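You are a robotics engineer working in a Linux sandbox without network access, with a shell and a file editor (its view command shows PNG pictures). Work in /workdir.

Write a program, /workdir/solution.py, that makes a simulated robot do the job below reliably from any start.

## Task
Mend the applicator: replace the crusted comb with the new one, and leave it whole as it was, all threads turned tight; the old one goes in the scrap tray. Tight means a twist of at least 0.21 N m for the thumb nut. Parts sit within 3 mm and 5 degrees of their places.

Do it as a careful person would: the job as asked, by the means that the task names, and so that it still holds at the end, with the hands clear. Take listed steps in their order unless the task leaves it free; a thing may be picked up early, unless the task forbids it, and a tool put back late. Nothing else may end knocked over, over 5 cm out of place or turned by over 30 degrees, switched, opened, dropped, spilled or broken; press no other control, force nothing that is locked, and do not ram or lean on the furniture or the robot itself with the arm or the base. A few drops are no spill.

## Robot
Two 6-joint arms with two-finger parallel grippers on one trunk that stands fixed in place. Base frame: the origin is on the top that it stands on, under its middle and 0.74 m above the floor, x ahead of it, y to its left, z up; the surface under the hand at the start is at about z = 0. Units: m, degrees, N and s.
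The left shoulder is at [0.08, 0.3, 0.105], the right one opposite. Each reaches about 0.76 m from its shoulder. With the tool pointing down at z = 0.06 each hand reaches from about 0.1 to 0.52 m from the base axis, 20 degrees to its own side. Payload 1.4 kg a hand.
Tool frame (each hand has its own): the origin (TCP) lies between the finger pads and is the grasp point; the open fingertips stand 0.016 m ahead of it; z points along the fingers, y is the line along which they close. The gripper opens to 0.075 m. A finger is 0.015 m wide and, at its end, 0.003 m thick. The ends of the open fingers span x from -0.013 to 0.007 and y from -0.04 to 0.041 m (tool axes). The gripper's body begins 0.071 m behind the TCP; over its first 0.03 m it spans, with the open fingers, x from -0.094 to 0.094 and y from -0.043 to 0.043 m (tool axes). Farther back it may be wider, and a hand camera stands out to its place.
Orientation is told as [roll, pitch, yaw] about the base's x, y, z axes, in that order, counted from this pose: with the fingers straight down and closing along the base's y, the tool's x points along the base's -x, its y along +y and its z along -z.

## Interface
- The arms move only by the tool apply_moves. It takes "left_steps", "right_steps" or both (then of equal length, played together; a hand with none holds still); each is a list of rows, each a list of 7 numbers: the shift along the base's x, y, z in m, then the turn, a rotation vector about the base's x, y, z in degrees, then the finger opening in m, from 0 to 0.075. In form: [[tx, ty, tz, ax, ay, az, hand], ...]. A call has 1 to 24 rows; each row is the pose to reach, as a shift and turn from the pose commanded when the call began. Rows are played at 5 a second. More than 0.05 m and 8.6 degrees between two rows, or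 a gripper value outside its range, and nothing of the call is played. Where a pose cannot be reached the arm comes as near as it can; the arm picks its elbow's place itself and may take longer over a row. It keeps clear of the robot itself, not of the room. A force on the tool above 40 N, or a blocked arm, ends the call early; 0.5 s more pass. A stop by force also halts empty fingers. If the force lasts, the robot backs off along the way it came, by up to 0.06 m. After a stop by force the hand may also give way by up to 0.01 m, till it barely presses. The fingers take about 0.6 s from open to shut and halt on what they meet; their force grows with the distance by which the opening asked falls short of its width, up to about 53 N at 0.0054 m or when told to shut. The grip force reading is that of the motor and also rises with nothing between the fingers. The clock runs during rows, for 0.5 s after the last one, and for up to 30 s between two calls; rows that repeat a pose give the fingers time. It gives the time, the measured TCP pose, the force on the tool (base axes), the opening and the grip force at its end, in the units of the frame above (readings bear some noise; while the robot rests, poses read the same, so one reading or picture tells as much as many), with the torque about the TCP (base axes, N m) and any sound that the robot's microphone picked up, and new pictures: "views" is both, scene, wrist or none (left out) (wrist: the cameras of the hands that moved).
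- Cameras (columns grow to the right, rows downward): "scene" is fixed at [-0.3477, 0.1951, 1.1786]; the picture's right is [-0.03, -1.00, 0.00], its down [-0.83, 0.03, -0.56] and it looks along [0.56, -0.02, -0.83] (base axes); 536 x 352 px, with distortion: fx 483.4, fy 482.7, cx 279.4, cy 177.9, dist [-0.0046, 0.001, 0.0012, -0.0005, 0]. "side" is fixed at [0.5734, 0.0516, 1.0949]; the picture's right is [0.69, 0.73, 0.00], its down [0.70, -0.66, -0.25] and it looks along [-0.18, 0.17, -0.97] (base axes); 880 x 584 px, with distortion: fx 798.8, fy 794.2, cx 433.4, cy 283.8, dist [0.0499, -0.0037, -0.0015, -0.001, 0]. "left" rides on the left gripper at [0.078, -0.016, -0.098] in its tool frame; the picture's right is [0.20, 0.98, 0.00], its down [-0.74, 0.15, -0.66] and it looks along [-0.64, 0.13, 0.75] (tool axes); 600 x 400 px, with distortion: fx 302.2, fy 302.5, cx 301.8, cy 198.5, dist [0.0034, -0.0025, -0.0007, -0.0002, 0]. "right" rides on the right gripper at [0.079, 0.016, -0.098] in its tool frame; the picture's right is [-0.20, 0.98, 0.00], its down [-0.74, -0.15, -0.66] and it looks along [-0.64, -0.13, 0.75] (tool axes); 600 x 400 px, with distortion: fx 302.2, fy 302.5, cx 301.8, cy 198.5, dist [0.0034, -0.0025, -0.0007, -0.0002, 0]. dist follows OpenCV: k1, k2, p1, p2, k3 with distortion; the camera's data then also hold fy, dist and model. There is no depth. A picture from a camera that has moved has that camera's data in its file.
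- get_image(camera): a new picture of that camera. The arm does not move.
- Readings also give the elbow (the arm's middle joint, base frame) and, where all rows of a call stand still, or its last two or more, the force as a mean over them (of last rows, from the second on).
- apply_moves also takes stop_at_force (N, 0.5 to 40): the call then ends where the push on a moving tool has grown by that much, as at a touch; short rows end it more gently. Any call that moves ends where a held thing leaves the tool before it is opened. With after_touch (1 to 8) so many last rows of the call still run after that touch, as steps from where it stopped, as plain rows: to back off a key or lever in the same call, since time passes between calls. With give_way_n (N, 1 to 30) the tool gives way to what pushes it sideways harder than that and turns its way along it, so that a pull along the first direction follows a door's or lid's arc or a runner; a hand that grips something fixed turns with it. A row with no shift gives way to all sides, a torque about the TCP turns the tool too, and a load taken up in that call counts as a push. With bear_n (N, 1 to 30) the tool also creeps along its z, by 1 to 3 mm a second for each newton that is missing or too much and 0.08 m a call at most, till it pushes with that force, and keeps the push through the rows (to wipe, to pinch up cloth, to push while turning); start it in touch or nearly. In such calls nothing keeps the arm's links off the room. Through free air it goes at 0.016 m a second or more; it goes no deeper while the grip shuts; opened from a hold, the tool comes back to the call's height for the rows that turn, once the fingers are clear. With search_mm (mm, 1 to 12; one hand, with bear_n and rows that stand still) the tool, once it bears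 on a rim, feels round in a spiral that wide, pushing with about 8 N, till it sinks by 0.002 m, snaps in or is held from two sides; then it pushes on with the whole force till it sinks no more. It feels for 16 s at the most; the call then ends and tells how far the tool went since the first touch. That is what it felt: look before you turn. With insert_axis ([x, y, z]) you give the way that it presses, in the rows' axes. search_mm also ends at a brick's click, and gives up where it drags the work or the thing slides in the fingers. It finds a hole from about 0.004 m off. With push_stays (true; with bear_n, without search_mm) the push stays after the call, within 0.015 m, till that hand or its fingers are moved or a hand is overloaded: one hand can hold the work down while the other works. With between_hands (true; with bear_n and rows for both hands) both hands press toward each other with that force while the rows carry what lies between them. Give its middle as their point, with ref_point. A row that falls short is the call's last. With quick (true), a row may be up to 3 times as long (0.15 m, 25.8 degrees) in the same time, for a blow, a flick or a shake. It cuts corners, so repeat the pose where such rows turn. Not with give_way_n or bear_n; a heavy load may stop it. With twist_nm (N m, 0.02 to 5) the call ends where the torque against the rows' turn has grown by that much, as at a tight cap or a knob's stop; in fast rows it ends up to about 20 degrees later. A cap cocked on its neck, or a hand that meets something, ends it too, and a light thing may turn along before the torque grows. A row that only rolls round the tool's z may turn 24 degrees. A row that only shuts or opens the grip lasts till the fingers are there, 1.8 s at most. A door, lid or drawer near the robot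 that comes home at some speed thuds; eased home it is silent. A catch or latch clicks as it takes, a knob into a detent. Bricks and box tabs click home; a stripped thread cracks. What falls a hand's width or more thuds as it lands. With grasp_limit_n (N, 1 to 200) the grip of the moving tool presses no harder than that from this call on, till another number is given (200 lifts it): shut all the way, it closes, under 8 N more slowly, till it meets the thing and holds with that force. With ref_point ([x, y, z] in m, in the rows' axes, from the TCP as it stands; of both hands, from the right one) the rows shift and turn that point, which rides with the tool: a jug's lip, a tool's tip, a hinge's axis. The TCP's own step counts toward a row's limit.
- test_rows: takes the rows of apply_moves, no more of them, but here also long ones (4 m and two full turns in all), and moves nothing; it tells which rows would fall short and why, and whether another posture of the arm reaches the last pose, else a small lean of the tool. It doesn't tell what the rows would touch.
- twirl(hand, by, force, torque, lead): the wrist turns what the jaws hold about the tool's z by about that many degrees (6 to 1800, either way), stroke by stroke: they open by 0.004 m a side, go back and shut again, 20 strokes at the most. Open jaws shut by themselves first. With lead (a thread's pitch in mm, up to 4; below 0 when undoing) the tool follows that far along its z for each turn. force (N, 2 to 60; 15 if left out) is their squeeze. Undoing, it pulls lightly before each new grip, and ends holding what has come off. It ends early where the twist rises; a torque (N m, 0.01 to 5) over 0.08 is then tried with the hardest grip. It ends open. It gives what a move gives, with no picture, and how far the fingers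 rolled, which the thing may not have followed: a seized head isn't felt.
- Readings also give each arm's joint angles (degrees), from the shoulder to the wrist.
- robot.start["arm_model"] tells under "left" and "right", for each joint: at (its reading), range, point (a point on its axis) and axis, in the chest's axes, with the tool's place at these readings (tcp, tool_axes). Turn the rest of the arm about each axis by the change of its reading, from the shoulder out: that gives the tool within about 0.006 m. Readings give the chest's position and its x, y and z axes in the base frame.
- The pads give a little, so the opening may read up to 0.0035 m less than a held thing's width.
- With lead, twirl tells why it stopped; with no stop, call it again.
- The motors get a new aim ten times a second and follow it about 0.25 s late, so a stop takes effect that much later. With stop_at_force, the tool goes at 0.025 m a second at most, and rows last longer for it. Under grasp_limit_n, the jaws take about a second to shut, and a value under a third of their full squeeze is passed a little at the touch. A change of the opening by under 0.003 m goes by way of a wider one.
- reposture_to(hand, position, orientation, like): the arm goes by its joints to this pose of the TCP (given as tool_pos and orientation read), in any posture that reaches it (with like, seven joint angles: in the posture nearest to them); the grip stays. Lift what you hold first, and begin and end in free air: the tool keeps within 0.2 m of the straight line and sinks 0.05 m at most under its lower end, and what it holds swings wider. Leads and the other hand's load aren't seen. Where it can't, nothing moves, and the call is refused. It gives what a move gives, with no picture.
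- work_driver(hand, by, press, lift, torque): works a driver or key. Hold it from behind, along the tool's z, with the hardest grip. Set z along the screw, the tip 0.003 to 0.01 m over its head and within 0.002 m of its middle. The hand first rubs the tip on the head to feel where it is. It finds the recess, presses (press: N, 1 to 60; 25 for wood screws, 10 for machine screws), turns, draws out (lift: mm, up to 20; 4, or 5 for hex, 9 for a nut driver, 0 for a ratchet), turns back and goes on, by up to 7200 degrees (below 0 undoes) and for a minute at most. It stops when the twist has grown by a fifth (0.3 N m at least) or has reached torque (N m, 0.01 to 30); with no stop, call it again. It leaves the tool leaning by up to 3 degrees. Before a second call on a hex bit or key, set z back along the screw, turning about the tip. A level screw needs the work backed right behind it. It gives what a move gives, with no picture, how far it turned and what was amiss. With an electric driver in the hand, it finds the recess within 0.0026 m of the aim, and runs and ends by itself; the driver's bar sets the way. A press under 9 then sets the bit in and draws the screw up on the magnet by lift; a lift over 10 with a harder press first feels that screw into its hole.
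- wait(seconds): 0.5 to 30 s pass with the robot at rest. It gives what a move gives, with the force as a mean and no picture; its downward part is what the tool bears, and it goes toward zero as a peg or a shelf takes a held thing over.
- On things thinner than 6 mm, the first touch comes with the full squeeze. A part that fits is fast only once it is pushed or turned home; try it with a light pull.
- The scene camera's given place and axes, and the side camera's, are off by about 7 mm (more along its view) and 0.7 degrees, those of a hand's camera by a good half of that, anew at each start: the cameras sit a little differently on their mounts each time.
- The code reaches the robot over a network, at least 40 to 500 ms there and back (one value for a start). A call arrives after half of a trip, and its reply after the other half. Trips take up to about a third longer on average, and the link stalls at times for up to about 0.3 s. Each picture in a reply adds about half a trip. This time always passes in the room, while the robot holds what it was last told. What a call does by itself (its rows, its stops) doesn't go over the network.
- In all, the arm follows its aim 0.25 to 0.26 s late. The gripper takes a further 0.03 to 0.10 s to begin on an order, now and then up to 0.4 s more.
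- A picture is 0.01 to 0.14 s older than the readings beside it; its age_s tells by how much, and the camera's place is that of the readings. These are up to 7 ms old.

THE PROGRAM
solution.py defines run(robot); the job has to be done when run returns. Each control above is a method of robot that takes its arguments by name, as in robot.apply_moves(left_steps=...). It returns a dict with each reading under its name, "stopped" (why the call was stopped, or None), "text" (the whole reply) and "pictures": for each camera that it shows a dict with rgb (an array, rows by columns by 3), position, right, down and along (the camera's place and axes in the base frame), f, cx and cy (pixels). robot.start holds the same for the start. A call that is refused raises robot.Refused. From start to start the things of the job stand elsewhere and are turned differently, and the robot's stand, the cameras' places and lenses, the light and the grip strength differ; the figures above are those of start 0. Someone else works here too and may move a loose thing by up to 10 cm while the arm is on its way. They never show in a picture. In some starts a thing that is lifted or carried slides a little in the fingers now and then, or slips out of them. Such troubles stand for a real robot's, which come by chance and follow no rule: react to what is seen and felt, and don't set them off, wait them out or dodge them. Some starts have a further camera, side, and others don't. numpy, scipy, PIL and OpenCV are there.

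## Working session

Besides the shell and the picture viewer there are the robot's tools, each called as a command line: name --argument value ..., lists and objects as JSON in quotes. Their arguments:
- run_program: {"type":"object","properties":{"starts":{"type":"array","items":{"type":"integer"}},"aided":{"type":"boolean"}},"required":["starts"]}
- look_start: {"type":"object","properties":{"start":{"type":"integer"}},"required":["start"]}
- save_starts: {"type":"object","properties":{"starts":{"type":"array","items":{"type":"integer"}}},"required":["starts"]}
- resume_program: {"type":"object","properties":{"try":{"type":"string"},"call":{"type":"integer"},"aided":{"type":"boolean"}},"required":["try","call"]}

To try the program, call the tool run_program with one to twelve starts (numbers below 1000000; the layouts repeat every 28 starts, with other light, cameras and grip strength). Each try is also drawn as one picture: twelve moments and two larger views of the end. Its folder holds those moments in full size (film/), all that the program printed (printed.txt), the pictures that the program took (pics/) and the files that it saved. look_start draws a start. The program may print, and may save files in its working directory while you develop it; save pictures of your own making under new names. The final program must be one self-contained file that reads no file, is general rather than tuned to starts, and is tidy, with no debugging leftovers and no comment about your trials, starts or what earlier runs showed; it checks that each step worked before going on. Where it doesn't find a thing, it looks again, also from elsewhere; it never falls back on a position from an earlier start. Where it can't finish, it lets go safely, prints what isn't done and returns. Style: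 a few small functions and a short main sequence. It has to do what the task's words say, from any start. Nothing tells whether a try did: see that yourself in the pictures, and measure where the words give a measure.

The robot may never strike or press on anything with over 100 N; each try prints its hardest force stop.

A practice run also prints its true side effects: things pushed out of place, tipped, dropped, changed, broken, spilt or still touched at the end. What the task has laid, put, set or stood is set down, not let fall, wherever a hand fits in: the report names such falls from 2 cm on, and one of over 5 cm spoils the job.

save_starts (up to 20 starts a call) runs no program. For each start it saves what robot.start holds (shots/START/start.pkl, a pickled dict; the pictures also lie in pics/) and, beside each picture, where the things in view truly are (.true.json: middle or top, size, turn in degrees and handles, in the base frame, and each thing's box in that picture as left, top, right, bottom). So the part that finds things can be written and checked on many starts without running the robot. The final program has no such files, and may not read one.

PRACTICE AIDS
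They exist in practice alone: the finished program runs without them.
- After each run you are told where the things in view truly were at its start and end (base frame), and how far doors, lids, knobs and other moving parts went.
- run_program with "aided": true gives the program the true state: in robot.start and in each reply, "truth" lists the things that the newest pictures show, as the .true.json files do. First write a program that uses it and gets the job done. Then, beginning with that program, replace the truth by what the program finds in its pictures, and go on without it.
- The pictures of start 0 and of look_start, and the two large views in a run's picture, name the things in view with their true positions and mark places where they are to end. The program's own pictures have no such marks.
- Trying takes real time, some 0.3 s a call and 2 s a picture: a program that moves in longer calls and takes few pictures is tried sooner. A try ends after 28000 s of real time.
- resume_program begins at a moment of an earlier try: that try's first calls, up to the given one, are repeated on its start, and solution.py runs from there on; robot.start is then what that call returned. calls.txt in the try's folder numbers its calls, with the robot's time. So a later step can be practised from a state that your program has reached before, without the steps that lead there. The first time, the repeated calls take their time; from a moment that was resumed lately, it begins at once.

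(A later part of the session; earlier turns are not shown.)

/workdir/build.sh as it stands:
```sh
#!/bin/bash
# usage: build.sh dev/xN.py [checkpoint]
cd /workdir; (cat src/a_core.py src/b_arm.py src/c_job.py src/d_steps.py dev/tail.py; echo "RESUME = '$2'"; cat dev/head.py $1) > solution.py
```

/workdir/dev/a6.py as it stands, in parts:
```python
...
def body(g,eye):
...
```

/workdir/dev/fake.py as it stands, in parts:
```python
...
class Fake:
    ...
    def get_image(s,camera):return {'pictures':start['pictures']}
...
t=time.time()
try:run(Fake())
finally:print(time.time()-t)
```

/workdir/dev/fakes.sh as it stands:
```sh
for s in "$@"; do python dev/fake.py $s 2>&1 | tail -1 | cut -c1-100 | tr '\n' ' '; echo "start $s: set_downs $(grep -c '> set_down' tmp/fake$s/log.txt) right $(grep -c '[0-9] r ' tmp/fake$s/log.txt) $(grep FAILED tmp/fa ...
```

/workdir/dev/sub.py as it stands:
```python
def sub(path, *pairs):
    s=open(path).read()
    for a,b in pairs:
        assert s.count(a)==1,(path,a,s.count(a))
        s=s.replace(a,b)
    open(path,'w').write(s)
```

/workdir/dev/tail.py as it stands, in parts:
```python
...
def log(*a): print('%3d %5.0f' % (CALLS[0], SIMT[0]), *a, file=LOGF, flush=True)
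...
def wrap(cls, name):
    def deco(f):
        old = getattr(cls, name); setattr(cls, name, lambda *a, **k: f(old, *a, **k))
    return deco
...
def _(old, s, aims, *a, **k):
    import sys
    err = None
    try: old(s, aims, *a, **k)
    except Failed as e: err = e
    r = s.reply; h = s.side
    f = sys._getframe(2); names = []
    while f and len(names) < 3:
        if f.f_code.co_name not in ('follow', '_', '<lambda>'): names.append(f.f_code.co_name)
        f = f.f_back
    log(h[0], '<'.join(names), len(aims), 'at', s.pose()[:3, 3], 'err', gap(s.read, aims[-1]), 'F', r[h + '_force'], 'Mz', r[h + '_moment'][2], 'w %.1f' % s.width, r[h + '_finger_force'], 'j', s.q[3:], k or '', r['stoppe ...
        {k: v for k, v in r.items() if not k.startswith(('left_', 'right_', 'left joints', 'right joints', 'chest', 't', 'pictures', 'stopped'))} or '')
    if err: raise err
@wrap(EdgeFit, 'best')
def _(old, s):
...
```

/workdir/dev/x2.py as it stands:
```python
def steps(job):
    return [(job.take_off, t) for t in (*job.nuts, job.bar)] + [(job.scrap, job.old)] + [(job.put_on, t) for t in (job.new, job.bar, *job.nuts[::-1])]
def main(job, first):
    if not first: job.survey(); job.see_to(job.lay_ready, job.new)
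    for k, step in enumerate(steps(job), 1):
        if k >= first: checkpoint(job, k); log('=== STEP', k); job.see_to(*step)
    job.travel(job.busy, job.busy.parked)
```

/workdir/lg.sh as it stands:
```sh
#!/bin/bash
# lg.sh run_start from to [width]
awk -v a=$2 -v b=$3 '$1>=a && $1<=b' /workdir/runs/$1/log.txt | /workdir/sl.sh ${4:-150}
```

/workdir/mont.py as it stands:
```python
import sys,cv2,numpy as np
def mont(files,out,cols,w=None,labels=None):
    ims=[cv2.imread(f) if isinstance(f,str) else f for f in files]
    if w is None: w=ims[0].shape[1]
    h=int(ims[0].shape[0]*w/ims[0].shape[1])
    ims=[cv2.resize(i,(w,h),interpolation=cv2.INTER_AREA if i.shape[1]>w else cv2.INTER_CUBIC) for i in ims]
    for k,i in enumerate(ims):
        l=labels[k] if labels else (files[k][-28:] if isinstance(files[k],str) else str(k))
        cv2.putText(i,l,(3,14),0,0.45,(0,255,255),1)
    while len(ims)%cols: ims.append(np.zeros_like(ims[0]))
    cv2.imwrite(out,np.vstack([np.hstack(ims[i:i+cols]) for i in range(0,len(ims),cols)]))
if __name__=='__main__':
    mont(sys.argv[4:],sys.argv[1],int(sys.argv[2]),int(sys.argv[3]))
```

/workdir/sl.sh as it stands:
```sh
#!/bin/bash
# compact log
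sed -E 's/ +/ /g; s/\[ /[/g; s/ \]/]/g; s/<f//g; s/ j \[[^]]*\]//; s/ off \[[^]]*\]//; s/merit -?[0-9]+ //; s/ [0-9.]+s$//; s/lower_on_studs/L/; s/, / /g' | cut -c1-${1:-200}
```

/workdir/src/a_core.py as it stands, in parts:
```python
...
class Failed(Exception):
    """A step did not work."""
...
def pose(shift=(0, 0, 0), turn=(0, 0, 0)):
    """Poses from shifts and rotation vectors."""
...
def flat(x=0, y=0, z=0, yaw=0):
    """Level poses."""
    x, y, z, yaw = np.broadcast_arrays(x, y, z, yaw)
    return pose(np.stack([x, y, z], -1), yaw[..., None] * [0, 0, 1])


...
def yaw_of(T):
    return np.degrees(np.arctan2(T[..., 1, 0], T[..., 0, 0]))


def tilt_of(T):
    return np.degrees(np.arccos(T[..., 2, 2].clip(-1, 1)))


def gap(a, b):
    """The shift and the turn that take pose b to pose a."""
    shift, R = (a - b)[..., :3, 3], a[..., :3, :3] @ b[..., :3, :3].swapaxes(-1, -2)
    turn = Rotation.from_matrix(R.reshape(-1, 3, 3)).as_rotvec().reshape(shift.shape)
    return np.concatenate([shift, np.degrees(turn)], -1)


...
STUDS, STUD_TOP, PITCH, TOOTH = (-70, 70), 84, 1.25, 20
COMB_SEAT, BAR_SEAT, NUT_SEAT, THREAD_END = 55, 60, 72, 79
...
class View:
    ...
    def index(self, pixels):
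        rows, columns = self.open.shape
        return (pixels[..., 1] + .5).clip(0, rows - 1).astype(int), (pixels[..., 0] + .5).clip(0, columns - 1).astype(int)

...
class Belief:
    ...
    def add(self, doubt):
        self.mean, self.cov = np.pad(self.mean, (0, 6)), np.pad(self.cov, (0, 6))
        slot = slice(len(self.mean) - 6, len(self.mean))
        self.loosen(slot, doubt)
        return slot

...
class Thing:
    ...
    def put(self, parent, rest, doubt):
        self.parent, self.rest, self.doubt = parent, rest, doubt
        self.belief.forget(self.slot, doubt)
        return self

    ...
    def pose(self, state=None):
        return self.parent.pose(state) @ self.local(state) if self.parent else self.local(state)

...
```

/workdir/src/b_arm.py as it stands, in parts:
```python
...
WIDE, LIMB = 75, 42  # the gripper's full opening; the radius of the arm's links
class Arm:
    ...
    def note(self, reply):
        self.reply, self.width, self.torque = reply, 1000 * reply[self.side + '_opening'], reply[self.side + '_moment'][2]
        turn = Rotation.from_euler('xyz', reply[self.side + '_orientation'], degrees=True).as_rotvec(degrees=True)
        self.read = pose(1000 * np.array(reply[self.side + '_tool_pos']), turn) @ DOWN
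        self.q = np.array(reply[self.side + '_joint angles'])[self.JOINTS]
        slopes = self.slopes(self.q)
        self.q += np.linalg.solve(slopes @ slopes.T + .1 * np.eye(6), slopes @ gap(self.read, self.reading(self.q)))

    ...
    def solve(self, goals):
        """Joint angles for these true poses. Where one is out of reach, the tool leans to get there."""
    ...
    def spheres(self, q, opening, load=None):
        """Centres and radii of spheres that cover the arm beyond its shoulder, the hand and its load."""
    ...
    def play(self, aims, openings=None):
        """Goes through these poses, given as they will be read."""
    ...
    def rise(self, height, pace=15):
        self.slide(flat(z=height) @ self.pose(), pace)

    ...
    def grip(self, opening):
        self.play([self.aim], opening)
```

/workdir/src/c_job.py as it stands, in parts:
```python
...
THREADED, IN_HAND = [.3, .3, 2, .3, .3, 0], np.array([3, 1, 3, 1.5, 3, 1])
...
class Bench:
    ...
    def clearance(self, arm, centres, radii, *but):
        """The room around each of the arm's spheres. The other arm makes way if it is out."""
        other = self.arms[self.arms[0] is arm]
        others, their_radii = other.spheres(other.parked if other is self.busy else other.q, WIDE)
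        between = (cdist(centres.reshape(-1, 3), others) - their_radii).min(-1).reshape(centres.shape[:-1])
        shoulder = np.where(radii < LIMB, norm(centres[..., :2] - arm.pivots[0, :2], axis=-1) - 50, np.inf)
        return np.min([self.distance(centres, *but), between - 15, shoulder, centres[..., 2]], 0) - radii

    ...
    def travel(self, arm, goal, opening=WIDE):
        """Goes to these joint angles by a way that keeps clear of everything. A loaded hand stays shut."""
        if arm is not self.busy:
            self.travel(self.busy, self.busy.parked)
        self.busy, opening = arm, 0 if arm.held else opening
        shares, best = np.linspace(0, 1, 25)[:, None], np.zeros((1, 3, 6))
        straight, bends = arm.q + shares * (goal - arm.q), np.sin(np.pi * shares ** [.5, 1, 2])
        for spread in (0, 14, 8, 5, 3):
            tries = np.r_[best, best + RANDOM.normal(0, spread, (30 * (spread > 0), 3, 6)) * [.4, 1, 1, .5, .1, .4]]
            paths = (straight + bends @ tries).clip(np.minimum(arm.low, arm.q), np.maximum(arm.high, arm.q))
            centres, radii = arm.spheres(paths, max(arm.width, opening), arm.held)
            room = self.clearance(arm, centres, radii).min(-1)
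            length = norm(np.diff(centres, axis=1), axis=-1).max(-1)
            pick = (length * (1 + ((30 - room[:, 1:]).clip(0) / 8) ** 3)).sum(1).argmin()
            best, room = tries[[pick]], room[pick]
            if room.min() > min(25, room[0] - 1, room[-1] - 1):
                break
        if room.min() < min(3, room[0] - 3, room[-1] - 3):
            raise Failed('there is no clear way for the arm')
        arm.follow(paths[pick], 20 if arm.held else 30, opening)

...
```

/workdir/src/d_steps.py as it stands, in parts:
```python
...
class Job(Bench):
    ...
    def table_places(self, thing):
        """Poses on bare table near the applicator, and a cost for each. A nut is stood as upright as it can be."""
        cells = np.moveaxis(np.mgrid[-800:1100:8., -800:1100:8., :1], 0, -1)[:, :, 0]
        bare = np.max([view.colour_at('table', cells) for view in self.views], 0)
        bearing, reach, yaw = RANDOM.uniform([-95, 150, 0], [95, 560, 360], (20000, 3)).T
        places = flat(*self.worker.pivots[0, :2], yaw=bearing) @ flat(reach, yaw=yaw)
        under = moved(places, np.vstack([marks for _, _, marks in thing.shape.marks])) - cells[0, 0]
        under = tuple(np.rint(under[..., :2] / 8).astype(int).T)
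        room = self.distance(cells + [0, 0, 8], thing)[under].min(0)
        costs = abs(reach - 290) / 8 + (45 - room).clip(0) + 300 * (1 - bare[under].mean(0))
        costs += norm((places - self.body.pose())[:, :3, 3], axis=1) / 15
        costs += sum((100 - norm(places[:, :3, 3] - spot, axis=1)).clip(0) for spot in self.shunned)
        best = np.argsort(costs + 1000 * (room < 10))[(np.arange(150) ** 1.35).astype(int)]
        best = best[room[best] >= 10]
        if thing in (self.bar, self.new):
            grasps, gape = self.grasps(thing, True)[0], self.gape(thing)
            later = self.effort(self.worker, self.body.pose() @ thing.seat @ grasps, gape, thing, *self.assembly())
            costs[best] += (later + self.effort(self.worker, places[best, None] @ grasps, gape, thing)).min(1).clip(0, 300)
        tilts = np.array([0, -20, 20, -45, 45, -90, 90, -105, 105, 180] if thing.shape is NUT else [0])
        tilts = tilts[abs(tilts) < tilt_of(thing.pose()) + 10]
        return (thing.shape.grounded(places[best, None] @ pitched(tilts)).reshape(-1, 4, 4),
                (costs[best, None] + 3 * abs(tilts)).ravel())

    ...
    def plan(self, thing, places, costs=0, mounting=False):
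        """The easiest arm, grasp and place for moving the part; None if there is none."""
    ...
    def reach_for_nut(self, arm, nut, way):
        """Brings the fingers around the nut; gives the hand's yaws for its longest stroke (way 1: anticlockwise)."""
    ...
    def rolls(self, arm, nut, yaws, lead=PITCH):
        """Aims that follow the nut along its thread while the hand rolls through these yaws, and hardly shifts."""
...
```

View /workdir/tmp/m.jpg

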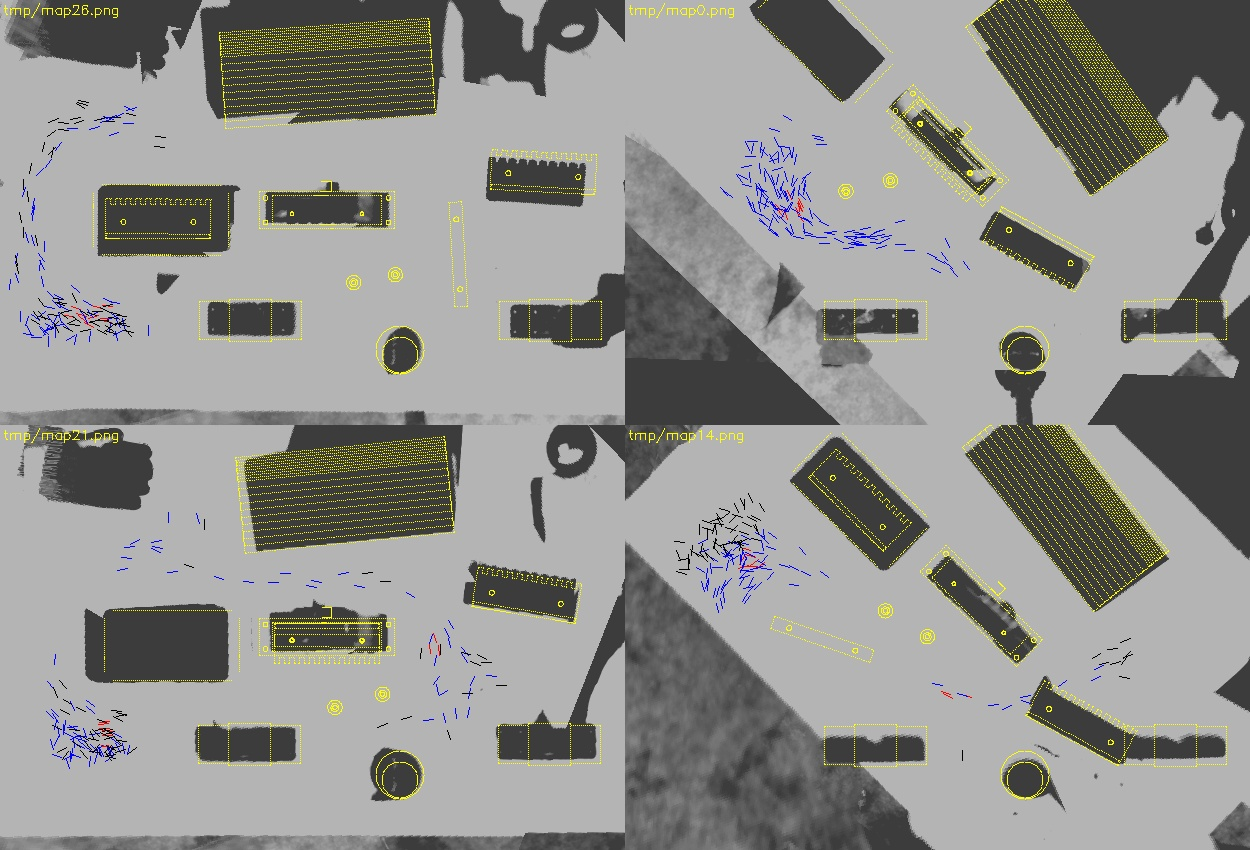

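```bash
cd /workdir && python - <<'E'
exec(open('dev/sub.py').read())
sub('src/d_steps.py',
("""        costs += norm((places - self.body.pose())[:, :3, 3], axis=1) / 15
""","""        costs += norm((places - thing.pose())[:, :3, 3], axis=1) / 10 + (abs(inv(self.body.pose()) @ places)[:, 1, 3] - 220).clip(0)
"""))
E
./build.sh dev/x2.py; (bash dev/fakes.sh 0 1 2 3 4 5 6 7 8 9 10 11 12 13 > tmp/f1 & bash dev/fakes.sh 14 15 16 17 18 19 20 21 22 23 24 25 26 27 > tmp/f2; wait); cat tmp/f1 tmp/f2 | sed -E 's/^([0-9]+)\.[0-9]+ start//; s/set_downs//' | tr '\n' '|'
cat > dev/x6.py <<'E'
def main(job, first):
    arm = job.worker
    arm.note(job.robot.start); arm.aim = arm.read; arm.opening = WIDE
    for nut, x in zip(job.nuts, STUDS): nut.put(job.body, flat(x, 0, NUT_SEAT), THREADED)
    def yaws_now():
        job.robot.get_image(camera='left'); return [(u['centre'][1], u['yaw']) for u in LASTTRUTH[0] if u['name'] == 'thumb nut']
    for nut, way in zip(job.nuts[::-1], (1, 1)):
        yaws = job.reach_for_nut(arm, nut, way)
        aims = job.rolls(arm, nut, yaws[0] + way * (4 + 1. * np.arange(1, 30)))
        arm.play(aims[[0, 1, 2, 3, 3, 3]]); print(nut.name, 'open', arm.torque, yaws_now()); arm.grip(0); out = []
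        for k, aim in enumerate(aims[4:]):
            arm.play([aim] * 3); out.append(arm.torque)
        print(out, yaws_now(), [k for k in arm.reply if not k.startswith(('left', 'right'))])
        arm.grip(40); arm.rise(40)
E
./build.sh dev/x6.py $(ls /workdir/runs/019_start14/ck08*)
```

```text
 0:  6 right 0 | 1:  5 right 0 | 2:  5 right 0 | 3:  4 right 0 | 4:  4 right 0 | 5:  5 right 11 | 6:  4 right 0 | 7:  4 right 0 | 8:  4 right 0 | 9:  4 right 0 | 10:  4 right 0 | 11:  5 right 0 | 12:  5 right 0 | 13:  5 right 0 | 14:  5 right 0 | 15:  4 right 0 | 16:  4 right 0 | 17:  4 right 0 | 18:  4 right 0 | 19:  5 right 0 | 20:  4 right 0 | 21:  5 right 11 | 22:  4 right 0 | 23:  4 right 0 | 24:  0 right 0   7    12 !! FAILED reach_for there is no clear way for the arm;| 25:  5 right 0 | 26:  5 right 11 | 27:  4 right 0 |
```

resume_program --try "019_start14" --call 465 --aided true

```text
start 14: the program ran to its end; ended at 1008 s after 80 calls; force stops 0; side effects: none; picture: runs/020_start14/film.png
truly, at the start (base frame, m): new comb middle [0.103, -0.112, 0.011], turned 61.0 degrees; clamp bar middle [0.332, 0.092, 0.066], turned -135.0 degrees; thumb nut middle [0.382, 0.141, 0.081], turned -135.0 degrees; thumb nut middle [0.283, 0.042, 0.081], turned -135.0 degrees; crusted comb middle [0.328, 0.096, 0.066], turned -135.0 degrees; comb scrap top [0.548, 0.329, 0.004], turned -135.0 degrees; scrap tray middle [0.548, 0.329, 0.015], turned -135.0 degrees; applicator leaflet middle [0.544, -0.083, 0.133], turned -141.0 degrees; duct tape middle [0.226, -0.509, 0.024], turned -135.0 degrees
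truly, at the end (base frame, m): new comb middle [0.329, 0.096, 0.066], turned -135.0 degrees; clamp bar middle [0.333, 0.092, 0.066], turned -135.0 degrees; thumb nut middle [0.382, 0.141, 0.081], turned -155.0 degrees; thumb nut middle [0.283, 0.042, 0.081], turned -90.0 degrees; crusted comb middle [0.549, 0.328, 0.015], turned 45.0 degrees; comb scrap top [0.548, 0.329, 0.004], turned -135.0 degrees; applicator leaflet middle [0.544, -0.083, 0.133], turned -141.0 degrees; scrap tray middle [0.548, 0.329, 0.015], turned -135.0 degrees; duct tape middle [0.226, -0.509, 0.024], turned -135.0 degrees
second nut open -0.02 [(0.141, -179.0), (0.042, -103.0)]
[-0.05, -0.17, -0.21, -0.16, -0.16, -0.1, -0.1, -0.12, -0.19, -0.19, -0.16, -0.27, -0.31, -0.32, -0.28, -0.33, -0.36, -0.27, -0.22, -0.21, -0.22, -0.12, -0.13, -0.13, -0.1] [(0.141, -179.0), (0.042, -90.0)] ['stopped', 'text', 't', 'chest position', 'chest axes', 'truth', 'pictures']
first nut open -0.02 [(0.141, -179.0), (0.042, -90.0)]
[-0.1, -0.19, -0.24, -0.35, -0.42, -0.38, -0.37, -0.27, -0.32, -0.32, -0.27, -0.3, -0.24, -0.2, -0.18, -0.13, -0.12, -0.16, -0.11, -0.11, -0.11, -0.12, -0.1, -0.07, -0.07] [(0.141, -155.0), (0.042, -90.0)] ['stopped', 'text', 't', 'chest position', 'chest axes', 'truth', 'pictures']
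```

```bash
cd /workdir && ./build.sh dev/x2.py; sed 's/^try:run(Fake())/job=Job(Spy(Fake()));job.survey();exec(sys.stdin.read())/; /^finally/d' dev/fake.py > dev/fake2.py; python dev/fake2.py 24 <<'E'
t=job.new; print(t.pose()[:3,3],yaw_of(t.pose()))
for k in range(2):
    arm,g,p=job.plan(t,*job.table_places(t)); print(arm.side,(t.pose()@g)[:3,3],180-tilt_of(t.pose()@g),p[:3,3])
    for h in (0,50):
        q=arm.solve(flat(z=h)@t.pose()@g); print(q,job.clearance(arm,*arm.spheres(q,24)).round())
    print(job.clearance(arm,*arm.spheres(q,75)).round())
    a=job.worker; print(a.q, job.clearance(a,*a.spheres(a.q,75)).round())
    print(job.clearance(a,*a.spheres(np.linspace(a.q,q if a is arm else a.parked,20),75)).min(-1).round())
E
```

```text
[ 74.  105.7   0. ] 123.00000000000001
left [ 15.8 142.1  23.7] 15.999999999999972 [260.5 363.9   0. ]
[106.6 -25.2 146.4  48.3 102.1  48.5] [ 56. 157. 129. 107.  80.  30.  59.  53.  19.  43.  76.  60.  71.  49.   6.   6.   6.   6.  10.  13.  16.  30.   3.   6.   6.   6.  10.  13.  16.  30.]
[106.6 -27.8 136.1  61.2 102.1  48.5] [ 54. 155. 140. 134.  80.  30.  59.  53.  19.  43.  76.  60.  79.  49.  36.  40.  44.  49.  57.  61.  65.  61.  36.  40.  44.  49.  57.  61.  65.  80.]
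[ 54. 155. 140. 134.  80.  30.  59.  53.  19.  43.  76.  60.  79.  49.  49.  51.  55.  59.  66.  70.  61.  47.  48.  51.  55.  59.  66.  69.  72.  67.]
[100.1 -24.6 121.4  83.1  90.  -49.7] [ 57. 159. 162. 164.  64.  25.  64.  30.  73.  63.  27.  33.  66.  65.  49.  54.  47.  56.  46.  53.  61.  40. 110. 106. 111.  98. 107.  96.  86.  63.]
[ 25.  20.  10.   0.  -9. -18. -25. -30. -33. -32. -28. -22. -14.  -4.   6.  15.  23.  24.  22.  19.]
left [ 15.8 142.1  23.7] 15.999999999999972 [263.2 349.9   0. ]
[106.6 -25.2 146.4  48.3 102.1  48.5] [ 56. 157. 129. 107.  80.  30.  59.  53.  19.  43.  76.  60.  71.  49.   6.   6.   6.   6.  10.  13.  16.  30.   3.   6.   6.   6.  10.  13.  16.  30.]
[106.6 -27.8 136.1  61.2 102.1  48.5] [ 54. 155. 140. 134.  80.  30.  59.  53.  19.  43.  76.  60.  79.  49.  36.  40.  44.  49.  57.  61.  65.  61.  36.  40.  44.  49.  57.  61.  65.  80.]
[ 54. 155. 140. 134.  80.  30.  59.  53.  19.  43.  76.  60.  79.  49.  49.  51.  55.  59.  66.  70.  61.  47.  48.  51.  55.  59.  66.  69.  72.  67.]
[100.1 -24.6 121.4  83.1  90.  -49.7] [ 57. 159. 162. 164.  64.  25.  64.  30.  73.  63.  27.  33.  66.  65.  49.  54.  47.  56.  46.  53.  61.  40. 110. 106. 111.  98. 107.  96.  86.  63.]
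[ 25.  20.  10.   0.  -9. -18. -25. -30. -33. -32. -28. -22. -14.  -4.   6.  15.  23.  24.  22.  19.]
```

```bash
cd /workdir && python - <<'E'
exec(open('dev/sub.py').read())
sub('src/c_job.py',
("        for spread in (0, 14, 8, 5, 3):\n","        for spread, enough in zip((0, 14, 8, 5, 3, 40, 25, 14, 8, 5), [25] * 4 + [14] * 6):\n"),
("min(25, room[0] - 1","min(enough, room[0] - 1"))
sub('dev/tail.py',
("    if err: raise err\n","    if any(w in r['text'] for w in ('sound', 'heard', 'crack', 'thud', 'microphone')): log('SOUND', [x for x in r['text'].split('\\n') if any(w in x for w in ('sound', 'heard', 'crack', 'thud', 'microphone'))])\n    if err: raise err\n"))
E
cat dev/x2.py - > dev/x7.py <<'E'
DROPPED = set(); STEP = [0]; LUCK = np.random.default_rng(); _ck = checkpoint
def checkpoint(job, k): STEP[0] = k; _ck(job, k)
@wrap(Arm, 'play')
def _(old, s, aims, *a, **k):
    if s.held and len(aims) >= 7 and norm(gap(aims[0], aims[-1])[:2]) > 30 and STEP[0] not in DROPPED:
        DROPPED.add(STEP[0])
        if LUCK.random() < .5:
            n = LUCK.integers(1, len(aims) - 1); log('INJECTED DROP', s.held.name, n, len(aims))
            old(s, [*aims[:n + 2], aims[n + 1], aims[n + 1]], [0] * n + [s.width + 12] * 3 + [0]); raise Failed('dropped')
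    return old(s, aims, *a, **k)
E
./build.sh dev/x7.py; cat dev/sum.py
```

```text
import sys,re,glob,collections,numpy as np
for f in sorted(glob.glob(f'runs/{sys.argv[1]}_start*/log.txt'),key=lambda s:int(re.search(r'start(\d+)',s)[1])):
    L=open(f).read().split('\n');out=[];last=None;sh=collections.defaultdict(list);pk=0
    for l in L:
        if '=== STEP' in l: out.append('|%s'%l.split()[-1])
        m=re.match(r' *(\d+) +\d+ !! FAILED (\w+) (.*)',l)
        if m and (m[1],m[3])!=last: last=(m[1],m[3]);out.append(f'{m[1]}:{m[2][:8]}:'+re.sub(r'the | is not|stopped in row.*?: |; the comm.*','',m[3])[:26])
        m=re.search(r'TWIST (.*)',l)
        if m: out.append('tw'+m[1])
        if 'slide<lower_on_studs' in l and 'settle' not in l: out.append('p')
        m=re.search(r"SHARE(?:_OF)? \('(.*?)', .*?([\d.]+)\)*$",l)
        if m: sh[m[1][-4:]].append(float(m[2]))
    print(f.split('/')[1],' '.join(out)[:int(sys.argv[2]) if sys.argv[2:] else 400].replace('p p','pp'),'\n    shares',' '.join('%s %.2f/%.2f'%(k,min(v),np.median(v)) for k,v in sh.items()))
```

run_program --starts '[1,3,4,8,9,10,12,24]' --aided true

```text
start 1: the program ran to its end; ended at 3555 s after 1003 calls; force stops 0; side effects: comb nut0 on the floor; picture: runs/021_start1/film.png
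truly, at the start (base frame, m): new comb middle [0.215, 0.008, 0.011], turned 156.0 degrees; clamp bar middle [0.403, 0.163, 0.066], turned -135.0 degrees; thumb nut middle [0.453, 0.212, 0.081], turned -135.0 degrees; thumb nut middle [0.354, 0.113, 0.081], turned -135.0 degrees; crusted comb middle [0.399, 0.167, 0.066], turned -135.0 degrees; comb scrap top [0.619, 0.4, 0.004], turned -135.0 degrees; duct tape middle [0.297, -0.438, 0.024], turned -135.0 degrees; scrap tray middle [0.619, 0.4, 0.015], turned -135.0 degrees; applicator leaflet middle [0.656, -0.034, 0.133], turned -137.0 degrees
truly, at the end (base frame, m): new comb middle [0.215, 0.008, 0.011], turned 156.0 degrees; clamp bar middle [0.403, 0.163, 0.066], turned -135.0 degrees; thumb nut middle [0.354, 0.113, 0.081], turned -125.0 degrees; crusted comb middle [0.399, 0.167, 0.066], turned -135.0 degrees; comb scrap top [0.619, 0.4, 0.004], turned -135.0 degrees; scrap tray middle [0.619, 0.4, 0.015], turned -135.0 degrees
FAIL Failed('the arm fell short')

start 3: the program ran to its end; ended at 2287 s after 777 calls; force stops 0; side effects: none; picture: runs/021_start3/film.png
truly, at the start (base frame, m): new comb middle [0.188, -0.15, 0.011], turned -37.0 degrees; clamp bar middle [0.297, 0.057, 0.066], turned -135.0 degrees; thumb nut middle [0.346, 0.106, 0.081], turned -135.0 degrees; thumb nut middle [0.247, 0.007, 0.081], turned -135.0 degrees; crusted comb middle [0.293, 0.061, 0.066], turned -135.0 degrees; comb scrap top [0.513, 0.293, 0.004], turned -135.0 degrees; scrap tray middle [0.513, 0.293, 0.015], turned -135.0 degrees; applicator leaflet middle [0.539, -0.172, 0.133], turned -132.0 degrees; duct tape middle [0.191, -0.544, 0.024], turned -135.0 degrees
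truly, at the end (base frame, m): new comb middle [0.294, 0.061, 0.066], turned -135.0 degrees; clamp bar middle [0.297, 0.055, 0.066], turned 45.0 degrees; thumb nut middle [0.351, 0.328, 0.009], turned 42.0 degrees; thumb nut middle [0.247, 0.007, 0.081], turned 28.0 degrees; crusted comb middle [0.517, 0.297, 0.015], turned 45.0 degrees; comb scrap top [0.514, 0.295, 0.004], turned -135.0 degrees; duct tape middle [0.191, -0.544, 0.024], turned -135.0 degrees; scrap tray middle [0.514, 0.295, 0.015], turned -135.0 degrees; applicator leaflet middle [0.539, -0.172, 0.133], turned -132.0 degrees
FAIL Failed('the first nut cannot be brought to its place')

start 4: the program ran to its end; ended at 2938 s after 863 calls; force stops 13, the hardest at 40 N; side effects: comb old is still touched; picture: runs/021_start4/film.png
truly, at the start (base frame, m): new comb middle [0.226, 0.17, 0.011], turned -97.0 degrees; clamp bar middle [0.368, 0.127, 0.066], turned -135.0 degrees; thumb nut middle [0.417, 0.177, 0.081], turned -135.0 degrees; thumb nut middle [0.318, 0.078, 0.081], turned -135.0 degrees; crusted comb middle [0.363, 0.132, 0.066], turned -135.0 degrees; comb scrap top [0.583, 0.364, 0.004], turned -135.0 degrees; scrap tray middle [0.583, 0.364, 0.015], turned -135.0 degrees; duct tape middle [0.262, -0.474, 0.024], turned -135.0 degrees; applicator leaflet middle [0.484, -0.084, 0.133], turned -144.0 degrees
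truly, at the end (base frame, m): new comb middle [0.365, 0.131, 0.066], turned -135.0 degrees; clamp bar middle [0.367, 0.126, 0.066], turned 45.0 degrees; thumb nut middle [0.318, 0.078, 0.081], turned -124.0 degrees; thumb nut middle [-0.021, -0.219, 0.009], turned 105.0 degrees; crusted comb middle [0.572, 0.368, 0.015], turned 45.0 degrees; comb scrap top [0.583, 0.366, 0.004], turned -135.0 degrees; work gloves middle [0.924, 0.205, 0.013], turned -143.0 degrees; duct tape middle [0.262, -0.474, 0.024], turned -135.0 degrees; scrap tray middle [0.583, 0.366, 0.015], turned -135.0 degrees
FAIL Failed('stopped in row 1 (left hand): the force on the tool passed its limit at 40 N (the readings are from after the stop); the commanded pose is now

start 8: the program ran to its end; ended at 2580 s after 1285 calls; force stops 1, the hardest at 40 N; side effects: none; picture: runs/021_start8/film.png
truly, at the start (base frame, m): new comb middle [0.231, 0.019, 0.011], turned -22.0 degrees; clamp bar middle [0.27, 0.25, 0.066], turned -90.0 degrees; thumb nut middle [0.27, 0.32, 0.081], turned -90.0 degrees; thumb nut middle [0.27, 0.18, 0.081], turned -90.0 degrees; crusted comb middle [0.264, 0.25, 0.066], turned -90.0 degrees; comb scrap top [0.255, 0.57, 0.004], turned -90.0 degrees; applicator leaflet middle [0.564, 0.244, 0.133], turned -95.0 degrees; duct tape middle [0.62, -0.25, 0.024], turned -90.0 degrees; scrap tray middle [0.255, 0.57, 0.015], turned -90.0 degrees
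truly, at the end (base frame, m): new comb middle [0.231, 0.019, 0.011], turned -22.0 degrees; clamp bar middle [0.353, 0.344, 0.013], turned -96.0 degrees; thumb nut middle [0.388, 0.324, 0.009], turned -19.0 degrees; thumb nut middle [0.387, 0.146, 0.009], turned 35.0 degrees; crusted comb middle [0.426, 0.303, 0.014], turned -98.0 degrees; comb scrap top [0.255, 0.57, 0.004], turned -90.0 degrees; applicator leaflet middle [0.564, 0.244, 0.133], turned -95.0 degrees; scrap tray middle [0.255, 0.57, 0.015], turned -90.0 degrees
FAIL Failed('the crusted comb was not found')

start 9: the program ran to its end; ended at 1227 s after 607 calls; force stops 2, the hardest at 42 N; side effects: comb old was dropped, not set down; picture: runs/021_start9/film.png
truly, at the start (base frame, m): new comb middle [0.208, -0.03, 0.011], turned 23.0 degrees; clamp bar middle [0.27, 0.25, 0.066], turned -90.0 degrees; thumb nut middle [0.27, 0.32, 0.081], turned -90.0 degrees; thumb nut middle [0.27, 0.18, 0.081], turned -90.0 degrees; crusted comb middle [0.264, 0.25, 0.066], turned -90.0 degrees; comb scrap top [0.255, 0.57, 0.004], turned -90.0 degrees; applicator leaflet middle [0.544, 0.246, 0.133], turned -99.0 degrees; duct tape middle [0.62, -0.25, 0.024], turned -90.0 degrees; scrap tray middle [0.255, 0.57, 0.015], turned -90.0 degrees
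truly, at the end (base frame, m): new comb middle [0.208, -0.03, 0.011], turned 23.0 degrees; clamp bar middle [0.098, 0.594, 0.006], turned -85.0 degrees; thumb nut middle [0.393, 0.364, 0.009], turned -4.0 degrees; thumb nut middle [0.152, 0.075, 0.009], turned 54.0 degrees; crusted comb middle [0.302, 0.433, 0.024], turned 5.0 degrees; scrap tray middle [0.255, 0.571, 0.015], turned -90.0 degrees; applicator leaflet middle [0.544, 0.246, 0.133], turned -99.0 degrees; duct tape middle [0.62, -0.25, 0.024], turned -90.0 degrees; work gloves middle [0.609, 0.698, 0.013], turned -98.0 degrees
FAIL Failed('the fingers missed the crusted comb')

start 10: the program ran to its end; ended at 914 s after 514 calls; force stops 0; side effects: none; picture: runs/021_start10/film.png
truly, at the start (base frame, m): new comb middle [0.172, 0.17, 0.011], turned 70.0 degrees; clamp bar middle [0.368, 0.127, 0.066], turned -135.0 degrees; thumb nut middle [0.417, 0.177, 0.081], turned -135.0 degrees; thumb nut middle [0.318, 0.078, 0.081], turned -135.0 degrees; crusted comb middle [0.363, 0.132, 0.066], turned -135.0 degrees; comb scrap top [0.583, 0.364, 0.004], turned -135.0 degrees; duct tape middle [0.262, -0.474, 0.024], turned -135.0 degrees; scrap tray middle [0.583, 0.364, 0.015], turned -135.0 degrees; applicator leaflet middle [0.527, -0.132, 0.133], turned -135.0 degrees
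truly, at the end (base frame, m): new comb middle [0.364, 0.131, 0.066], turned -135.0 degrees; clamp bar middle [0.367, 0.126, 0.066], turned 45.0 degrees; thumb nut middle [0.417, 0.177, 0.081], turned -99.0 degrees; thumb nut middle [0.318, 0.078, 0.081], turned 73.0 degrees; crusted comb middle [0.597, 0.373, 0.015], turned 45.0 degrees; comb scrap top [0.583, 0.364, 0.004], turned -135.0 degrees; duct tape middle [0.262, -0.474, 0.024], turned -135.0 degrees; applicator leaflet middle [0.527, -0.132, 0.133], turned -135.0 degrees; scrap tray middle [0.583, 0.364, 0.015], turned -135.0 degrees

start 12: the program ran to its end; ended at 1586 s after 742 calls; force stops 1, the hardest at 48 N; side effects: none; picture: runs/021_start12/film.png
truly, at the start (base frame, m): new comb middle [0.245, -0.115, 0.011], turned 157.0 degrees; clamp bar middle [0.27, 0.15, 0.066], turned -90.0 degrees; thumb nut middle [0.27, 0.22, 0.081], turned -90.0 degrees; thumb nut middle [0.27, 0.08, 0.081], turned -90.0 degrees; crusted comb middle [0.264, 0.15, 0.066], turned -90.0 degrees; comb scrap top [0.255, 0.47, 0.004], turned -90.0 degrees; applicator leaflet middle [0.579, 0.171, 0.133], turned -91.0 degrees; duct tape middle [0.62, -0.35, 0.024], turned -90.0 degrees; scrap tray middle [0.255, 0.47, 0.015], turned -90.0 degrees; work gloves middle [0.609, 0.598, 0.013], turned -98.0 degrees
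truly, at the end (base frame, m): new comb middle [0.347, -0.141, 0.011], turned 45.0 degrees; clamp bar middle [0.081, 0.128, 0.006], turned 0.0 degrees; thumb nut middle [0.402, 0.268, 0.011], turned 43.0 degrees; thumb nut middle [0.152, 0.037, 0.009], turned -5.0 degrees; crusted comb middle [0.41, 0.169, 0.007], turned -94.0 degrees; comb scrap top [0.255, 0.47, 0.004], turned -90.0 degrees; applicator leaflet middle [0.579, 0.171, 0.133], turned -91.0 degrees; scrap tray middle [0.255, 0.47, 0.015], turned -90.0 degrees; duct tape middle [0.62, -0.35, 0.024], turned -90.0 degrees
FAIL Failed('the fingers missed the crusted comb')

start 24: the program ran to its end; ended at 1501 s after 700 calls; force stops 1, the hardest at 40 N; side effects: none; picture: runs/021_start24/film.png
truly, at the start (base frame, m): new comb middle [0.079, 0.109, 0.011], turned 123.0 degrees; clamp bar middle [0.297, 0.127, 0.066], turned -135.0 degrees; thumb nut middle [0.346, 0.177, 0.081], turned -135.0 degrees; thumb nut middle [0.247, 0.078, 0.081], turned -135.0 degrees; crusted comb middle [0.293, 0.132, 0.066], turned -135.0 degrees; comb scrap top [0.513, 0.364, 0.004], turned -135.0 degrees; scrap tray middle [0.513, 0.364, 0.015], turned -135.0 degrees; duct tape middle [0.191, -0.474, 0.024], turned -135.0 degrees; applicator leaflet middle [0.448, -0.072, 0.133], turned -116.0 degrees
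truly, at the end (base frame, m): new comb middle [0.293, 0.13, 0.066], turned -135.0 degrees; clamp bar middle [0.297, 0.127, 0.066], turned -135.0 degrees; thumb nut middle [0.346, 0.177, 0.081], turned 120.0 degrees; thumb nut middle [0.247, 0.078, 0.081], turned 148.0 degrees; crusted comb middle [0.516, 0.36, 0.015], turned 45.0 degrees; comb scrap top [0.513, 0.364, 0.004], turned -135.0 degrees; duct tape middle [0.191, -0.474, 0.024], turned -135.0 degrees; scrap tray middle [0.513, 0.364, 0.015], turned -135.0 degrees; applicator leaflet middle [0.448, -0.072, 0.133], turned -116.0 degrees
```

```bash
cd /workdir; python dev/sum.py 021 700 | grep -v shares
```

```text
021_start1 |1 55:set_down:dropped 92:take_off:no hand can get at first n 95:recognis:arm was blocked 110:reach_fo:first nut where it was 205:take_off:no hand can get at first n |2 223:unscrew:there is no room to turn s 232:reach_fo:second nut where it was 268:reach_fo:second nut where it was 327:reach_fo:second nut where it was 338:reach_fo:second nut where it was 348:reach_fo:second nut where it was 371:reach_fo:second nut where it was 381:reach_fo:second nut where it was |3 411:reach_fo:clamp bar where it was 428:take_off:no hand can get at clamp b 494:take_off:no hand can get at clamp b 518:take_off:no hand can get at clamp b 556:reach_fo:clamp bar where it was 579:take_off:no hand can get at clamp  
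021_start3 |1 57:set_down:dropped 74:reach_fo:first nut where it was 152:set_down:held thing left tool |2 228:set_down:dropped 239:reach_fo:second nut where it was |3 |4 366:set_down:dropped |5 p |6 436:lower_on:dropped p |7 484:lower_on:dropped p tw0.44 |8 621:lower_on:dropped 631:reach_fo:first nut where it was 642:reach_fo:first nut where it was 653:reach_fo:first nut where it was 664:reach_fo:first nut where it was 674:reach_fo:first nut where it was 685:reach_fo:first nut where it was 695:reach_fo:first nut where it was 705:reach_fo:first nut where it was 716:reach_fo:first nut where it was 726:reach_fo:first nut where it was 736:reach_fo:first nut where it was 746:reach_fo:first nut where it was  
021_start4 |1 |2 106:set_down:dropped |3 166:set_down:dropped |4 |5 pp pp p |6 245:lower_on:dropped p |7 295:lower_on:dropped 334:reach_fo:arm fell short 349:reach_fo:arm fell short 367:reach_fo:arm fell short 387:reach_fo:arm fell short 406:reach_fo:arm fell short 416:recognis:arm fell short 463:recognis:arm was blocked 464:recognis:arm was blocked 469:recognis:arm was blocked 470:recognis:arm was blocked 489:find:second nut was not found 591:find:second nut was not found 626:recognis:arm fell short 628:recognis:arm fell short 635:recognis:arm fell short p 775:screw_do:fingers missed second nut tw0.48 |8 808:reach_fo:first nut where it was 827:recognis:arm was blocked 832:recognis:arm was blocked (f 
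021_start8 |1 |2 |3 123:set_down:dropped 140:take_off:no hand can get at clamp b 147:take_off:no hand can get at clamp b 186:reach_fo:clamp bar where it was 193:take_off:no hand can get at clamp b 214:recognis:arm fell short 225:take_off:no hand can get at clamp b 232:take_off:no hand can get at clamp b 249:take_off:no hand can get at clamp b 256:take_off:no hand can get at clamp b 263:take_off:no hand can get at clamp b |4 281:set_down:dropped 377:find:crusted comb was not found 422:scrap:no hand can get at crusted 507:scrap:no hand can get at crusted 560:recognis:force on tool passed its l 603:find:crusted comb was not found 699:find:crusted comb was not found 727:reach_fo:crusted comb where it was 7 
021_start9 |1 |2 109:set_down:dropped 159:set_down:arm fell short |3 202:set_down:dropped |4 239:set_down:dropped 259:take:fingers missed crusted com 278:take:fingers missed crusted com 307:take:fingers missed crusted com 329:take:fingers missed crusted com 368:reach_fo:force on tool passed its l 391:take:fingers missed crusted com 410:take:fingers missed crusted com 430:take:fingers missed crusted com 466:take:fingers missed crusted com 497:take:fingers missed crusted com 530:take:fingers missed crusted com 574:take:force on tool passed its l 607:take:fingers missed crusted com |job.see_to(*step) 
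021_start10 |1 |2 106:set_down:dropped |3 182:set_down:dropped |4 202:set_down:dropped |5 pp |6 p |7 p tw0.5 |8 p tw0.6 
021_start12 |1 |2 |3 139:set_down:held thing left tool 156:take_off:no hand can get at clamp b |4 210:set_down:dropped 245:take:fingers missed crusted com 271:reach_fo:crusted comb where it was 296:recognis:arm fell short 339:reach_fo:crusted comb where it was 356:recognis:force on tool passed its l 384:reach_fo:crusted comb where it was 423:reach_fo:crusted comb where it was 442:take:fingers missed crusted com 491:reach_fo:crusted comb where it was 586:reach_fo:crusted comb where it was 615:take:fingers missed crusted com 649:reach_fo:crusted comb where it was 677:reach_fo:crusted comb where it was 719:reach_fo:crusted comb where it was 742:take:fingers missed crusted com |job.see_to(*step) 
021_start24 12:reach_fo:new comb where it was |1 83:set_down:dropped 95:reach_fo:first nut where it was 108:reach_fo:first nut where it was 171:set_down:arm fell short |2 226:set_down:dropped 270:set_down:force on tool passed its l |3 291:set_down:dropped |4 312:set_down:dropped |5 p |6 p |7 p tw0.5 |8 520:lower_on:dropped 530:reach_fo:first nut where it was 540:reach_fo:first nut where it was 549:reach_fo:first nut where it was pp tw0.44 
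```

```bash
cd /workdir && cat > dev/drops.py <<'E'
import sys,re,glob,numpy as np
for f in sorted(glob.glob(f'runs/{sys.argv[1]}_start*/log.txt'),key=lambda s:int(re.search(r'start(\d+)',s)[1])):
    print(f.split('/')[1],end='');n=0
    for l in open(f):
        if 'INJECTED' in l or re.search(r' [lr] .*held thing left',l): print('\n  drop',l.split()[0],l.split()[4:6] if 'INJ' in l else 'real',end=':');n=0
        if 'FIND_AGAIN' in l:
            name,m,_,tilt,d,tr=eval(l[l.index('FIND_AGAIN')+11:],{'array':np.array,'np':np});n+=1
            if n>int(sys.argv[2]): continue
            if not tr: print(f' [{l.split()[0]} none]',end='');continue
            c,t=min(tr,key=lambda u:np.linalg.norm(1000*np.array(u[0])-m));c=1000*np.array(c)
            print(f' [{l.split()[0]} {c[0]:.0f},{c[1]:.0f},{c[2]:.0f} t{t}/{tilt:.0f} e{np.linalg.norm(c-m):.0f}]',end='')
    print()
E
python dev/drops.py 021 4 | tr -d "'"
```

```text
021_start1
  drop 54 [first, nut]: [92 354,113,81 t0/42 e527] [108 354,113,81 t0/70 e48] [205 354,113,81 t0/130 e511] [223 354,113,81 t0/0 e77]
021_start3
  drop 56 [first, nut]: [70 403,53,9 t180/179 e2] [82 403,53,9 t180/179 e1] [112 292,182,15 t90/90 e3] [136 294,179,12 t46/47 e5]
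  drop 152 real: [161 249,207,9 t180/179 e5] [184 253,168,9 t0/0 e4]
  drop 227 [second, nut]: [237 253,168,9 t0/116 e106] [294 346,651,15 t90/90 e10] [319 351,410,12 t46/49 e8]
  drop 365 [crusted, comb]: [375 282,160,45 t19/18 e3]
  drop 435 [clamp, bar]: [444 154,55,6 t0/0 e3]
  drop 483 [second, nut]: [500 419,368,9 t0/0 e5]
  drop 620 [first, nut]: [629 368,208,15 t90/94 e3] [640 368,208,15 t90/88 e5] [651 368,208,15 t90/91 e4] [662 368,208,15 t90/90 e4]
021_start4
  drop 105 [second, nut]: [116 243,-14,9 t180/179 e2] [151 185,-15,9 t0/0 e2]
  drop 164 [clamp, bar]: [174 374,376,6 t0/0 e5]
  drop 244 [clamp, bar]: [252 251,252,6 t0/0 e3]
  drop 294 [second, nut]: [333 -21,-219,9 t0/10 e11] [341 -21,-219,9 t0/3 e8] [359 -21,-219,9 t0/5 e8] [377 -21,-219,9 t0/0 e7]
021_start8
  drop 122 [clamp, bar]: [140 353,344,13 t90/22 e161] [147 353,344,13 t90/18 e168] [184 353,344,13 t90/23 e160] [193 353,344,13 t90/15 e162]
  drop 280 [crusted, comb]: [422 427,303,14 t152/23 e176] [507 427,303,14 t152/43 e41] [725 427,303,14 t152/16 e10] [879 427,303,14 t152/7 e182]
021_start9
  drop 108 [second, nut]: [117 208,177,9 t180/179 e4] [139 111,69,15 t90/89 e8] [168 155,51,12 t47/47 e7]
  drop 201 [clamp, bar]: [211 209,506,29 t19/19 e6]
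  drop 238 [crusted, comb]: [250 297,409,24 t179/2 e20] [269 297,409,24 t179/1 e20] [298 297,409,24 t179/2 e21] [316 297,409,24 t179/2 e21]
021_start10
  drop 105 [second, nut]: [127 258,-130,9 t180/177 e6] [160 190,-32,9 t0/0 e3]
  drop 180 [clamp, bar]: [189 378,402,6 t0/0 e1]
  drop 201 [crusted, comb]: [211 441,281,38 t8/7 e4]
021_start12
  drop 138 [clamp, bar]:
  drop 139 real: [156 273,139,78 t14/20 e667] [183 273,139,78 t14/14 e6]
  drop 209 [crusted, comb]: [230 407,171,8 t166/3 e10] [255 402,170,11 t179/1 e19] [335 404,171,8 t166/10 e15] [373 404,171,8 t166/16 e20]
021_start24 [20 79,109,11 t0/0 e11]
  drop 82 [first, nut]: [91 236,156,12 t46/48 e11] [105 236,156,12 t46/48 e11] [118 236,156,12 t46/48 e11] [150 196,175,12 t47/47 e11]
  drop 225 [second, nut]: [244 124,-60,9 t180/179 e12] [277 153,-19,9 t0/0 e13]
  drop 290 [clamp, bar]: [298 181,-78,6 t0/0 e14]
  drop 311 [crusted, comb]: [321 241,272,23 t10/10 e13]
  drop 519 [first, nut]: [528 208,228,15 t90/90 e11] [538 208,228,15 t90/90 e11] [547 208,228,15 t90/91 e11] [558 208,228,15 t90/90 e11]
```

```bash
cd /workdir && for a in "3 631" "3 642" "3 74" "24 95" "24 530" "24 540"; do set -- $a; ./lg.sh 021_start$1 $2 $2 130 | grep "fit first\|SHARE"; done; python mont.py tmp/m.jpg 3 500 runs/021_start3/fit{631,642,074}.jpg runs/021_start24/fit{095,530,540}.jpg
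```

```text
631 1606 fit first nut 1 n 103 share 0.60 change [0.4 3.1 -2. -1.8 1.9 -2.] local [373.4 207.9 16. 68.7 -76.7 -78.7]
631 1606 SHARE_OF ('brass' 19 np.float64(0.6))
631 1606 SHARE ('first nut' np.float64(0.61))
642 1664 fit first nut 1 n 103 share 0.61 change [-1.4 -1. 0.2 0.1 -2.1 0.] local [372.9 206.8 14.8 63.3 -77.8 -75.9]
642 1664 SHARE_OF ('brass' 19 np.float64(0.55))
642 1664 SHARE ('first nut' np.float64(0.61))
 74 190 fit first nut 1 n 148 share 0.86 change [-0.4 -0.8 -5. 1.2 1. 1.1] local [402.4 54.5 18.5 -58.6 -169.8 2.]
 74 190 SHARE_OF ('brass' 19 np.float64(0.46))
 74 190 SHARE ('first nut' np.float64(0.86))
 95 216 fit first nut 1 n 33 share 0.51 change [-22.7 -16.9 -1.4 4. 0.6 -0.8] local [228.1 152.2 6.8 -20.9 58.2 -139.8]
 95 216 SHARE_OF ('brass' 19 np.float64(0.46))
 95 216 SHARE ('first nut' np.float64(0.5))
530 1109 fit first nut 1 n 103 share 0.67 change [-2.4 0.8 -0.1 -0.4 2.3 -0.5] local [205.9 208.2 15.7 -70.8 -54.7 -38.2]
530 1109 SHARE_OF ('brass' 19 np.float64(0.47))
530 1109 SHARE ('first nut' np.float64(0.68))
540 1160 fit first nut 1 n 103 share 0.70 change [-1.6 -1.4 -0.9 -0.5 3. -0.7] local [204.5 209.1 15.9 -85.8 -14.9 6.2]
540 1160 SHARE_OF ('brass' 19 np.float64(0.5))
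540 1160 SHARE ('first nut' np.float64(0.69))
```

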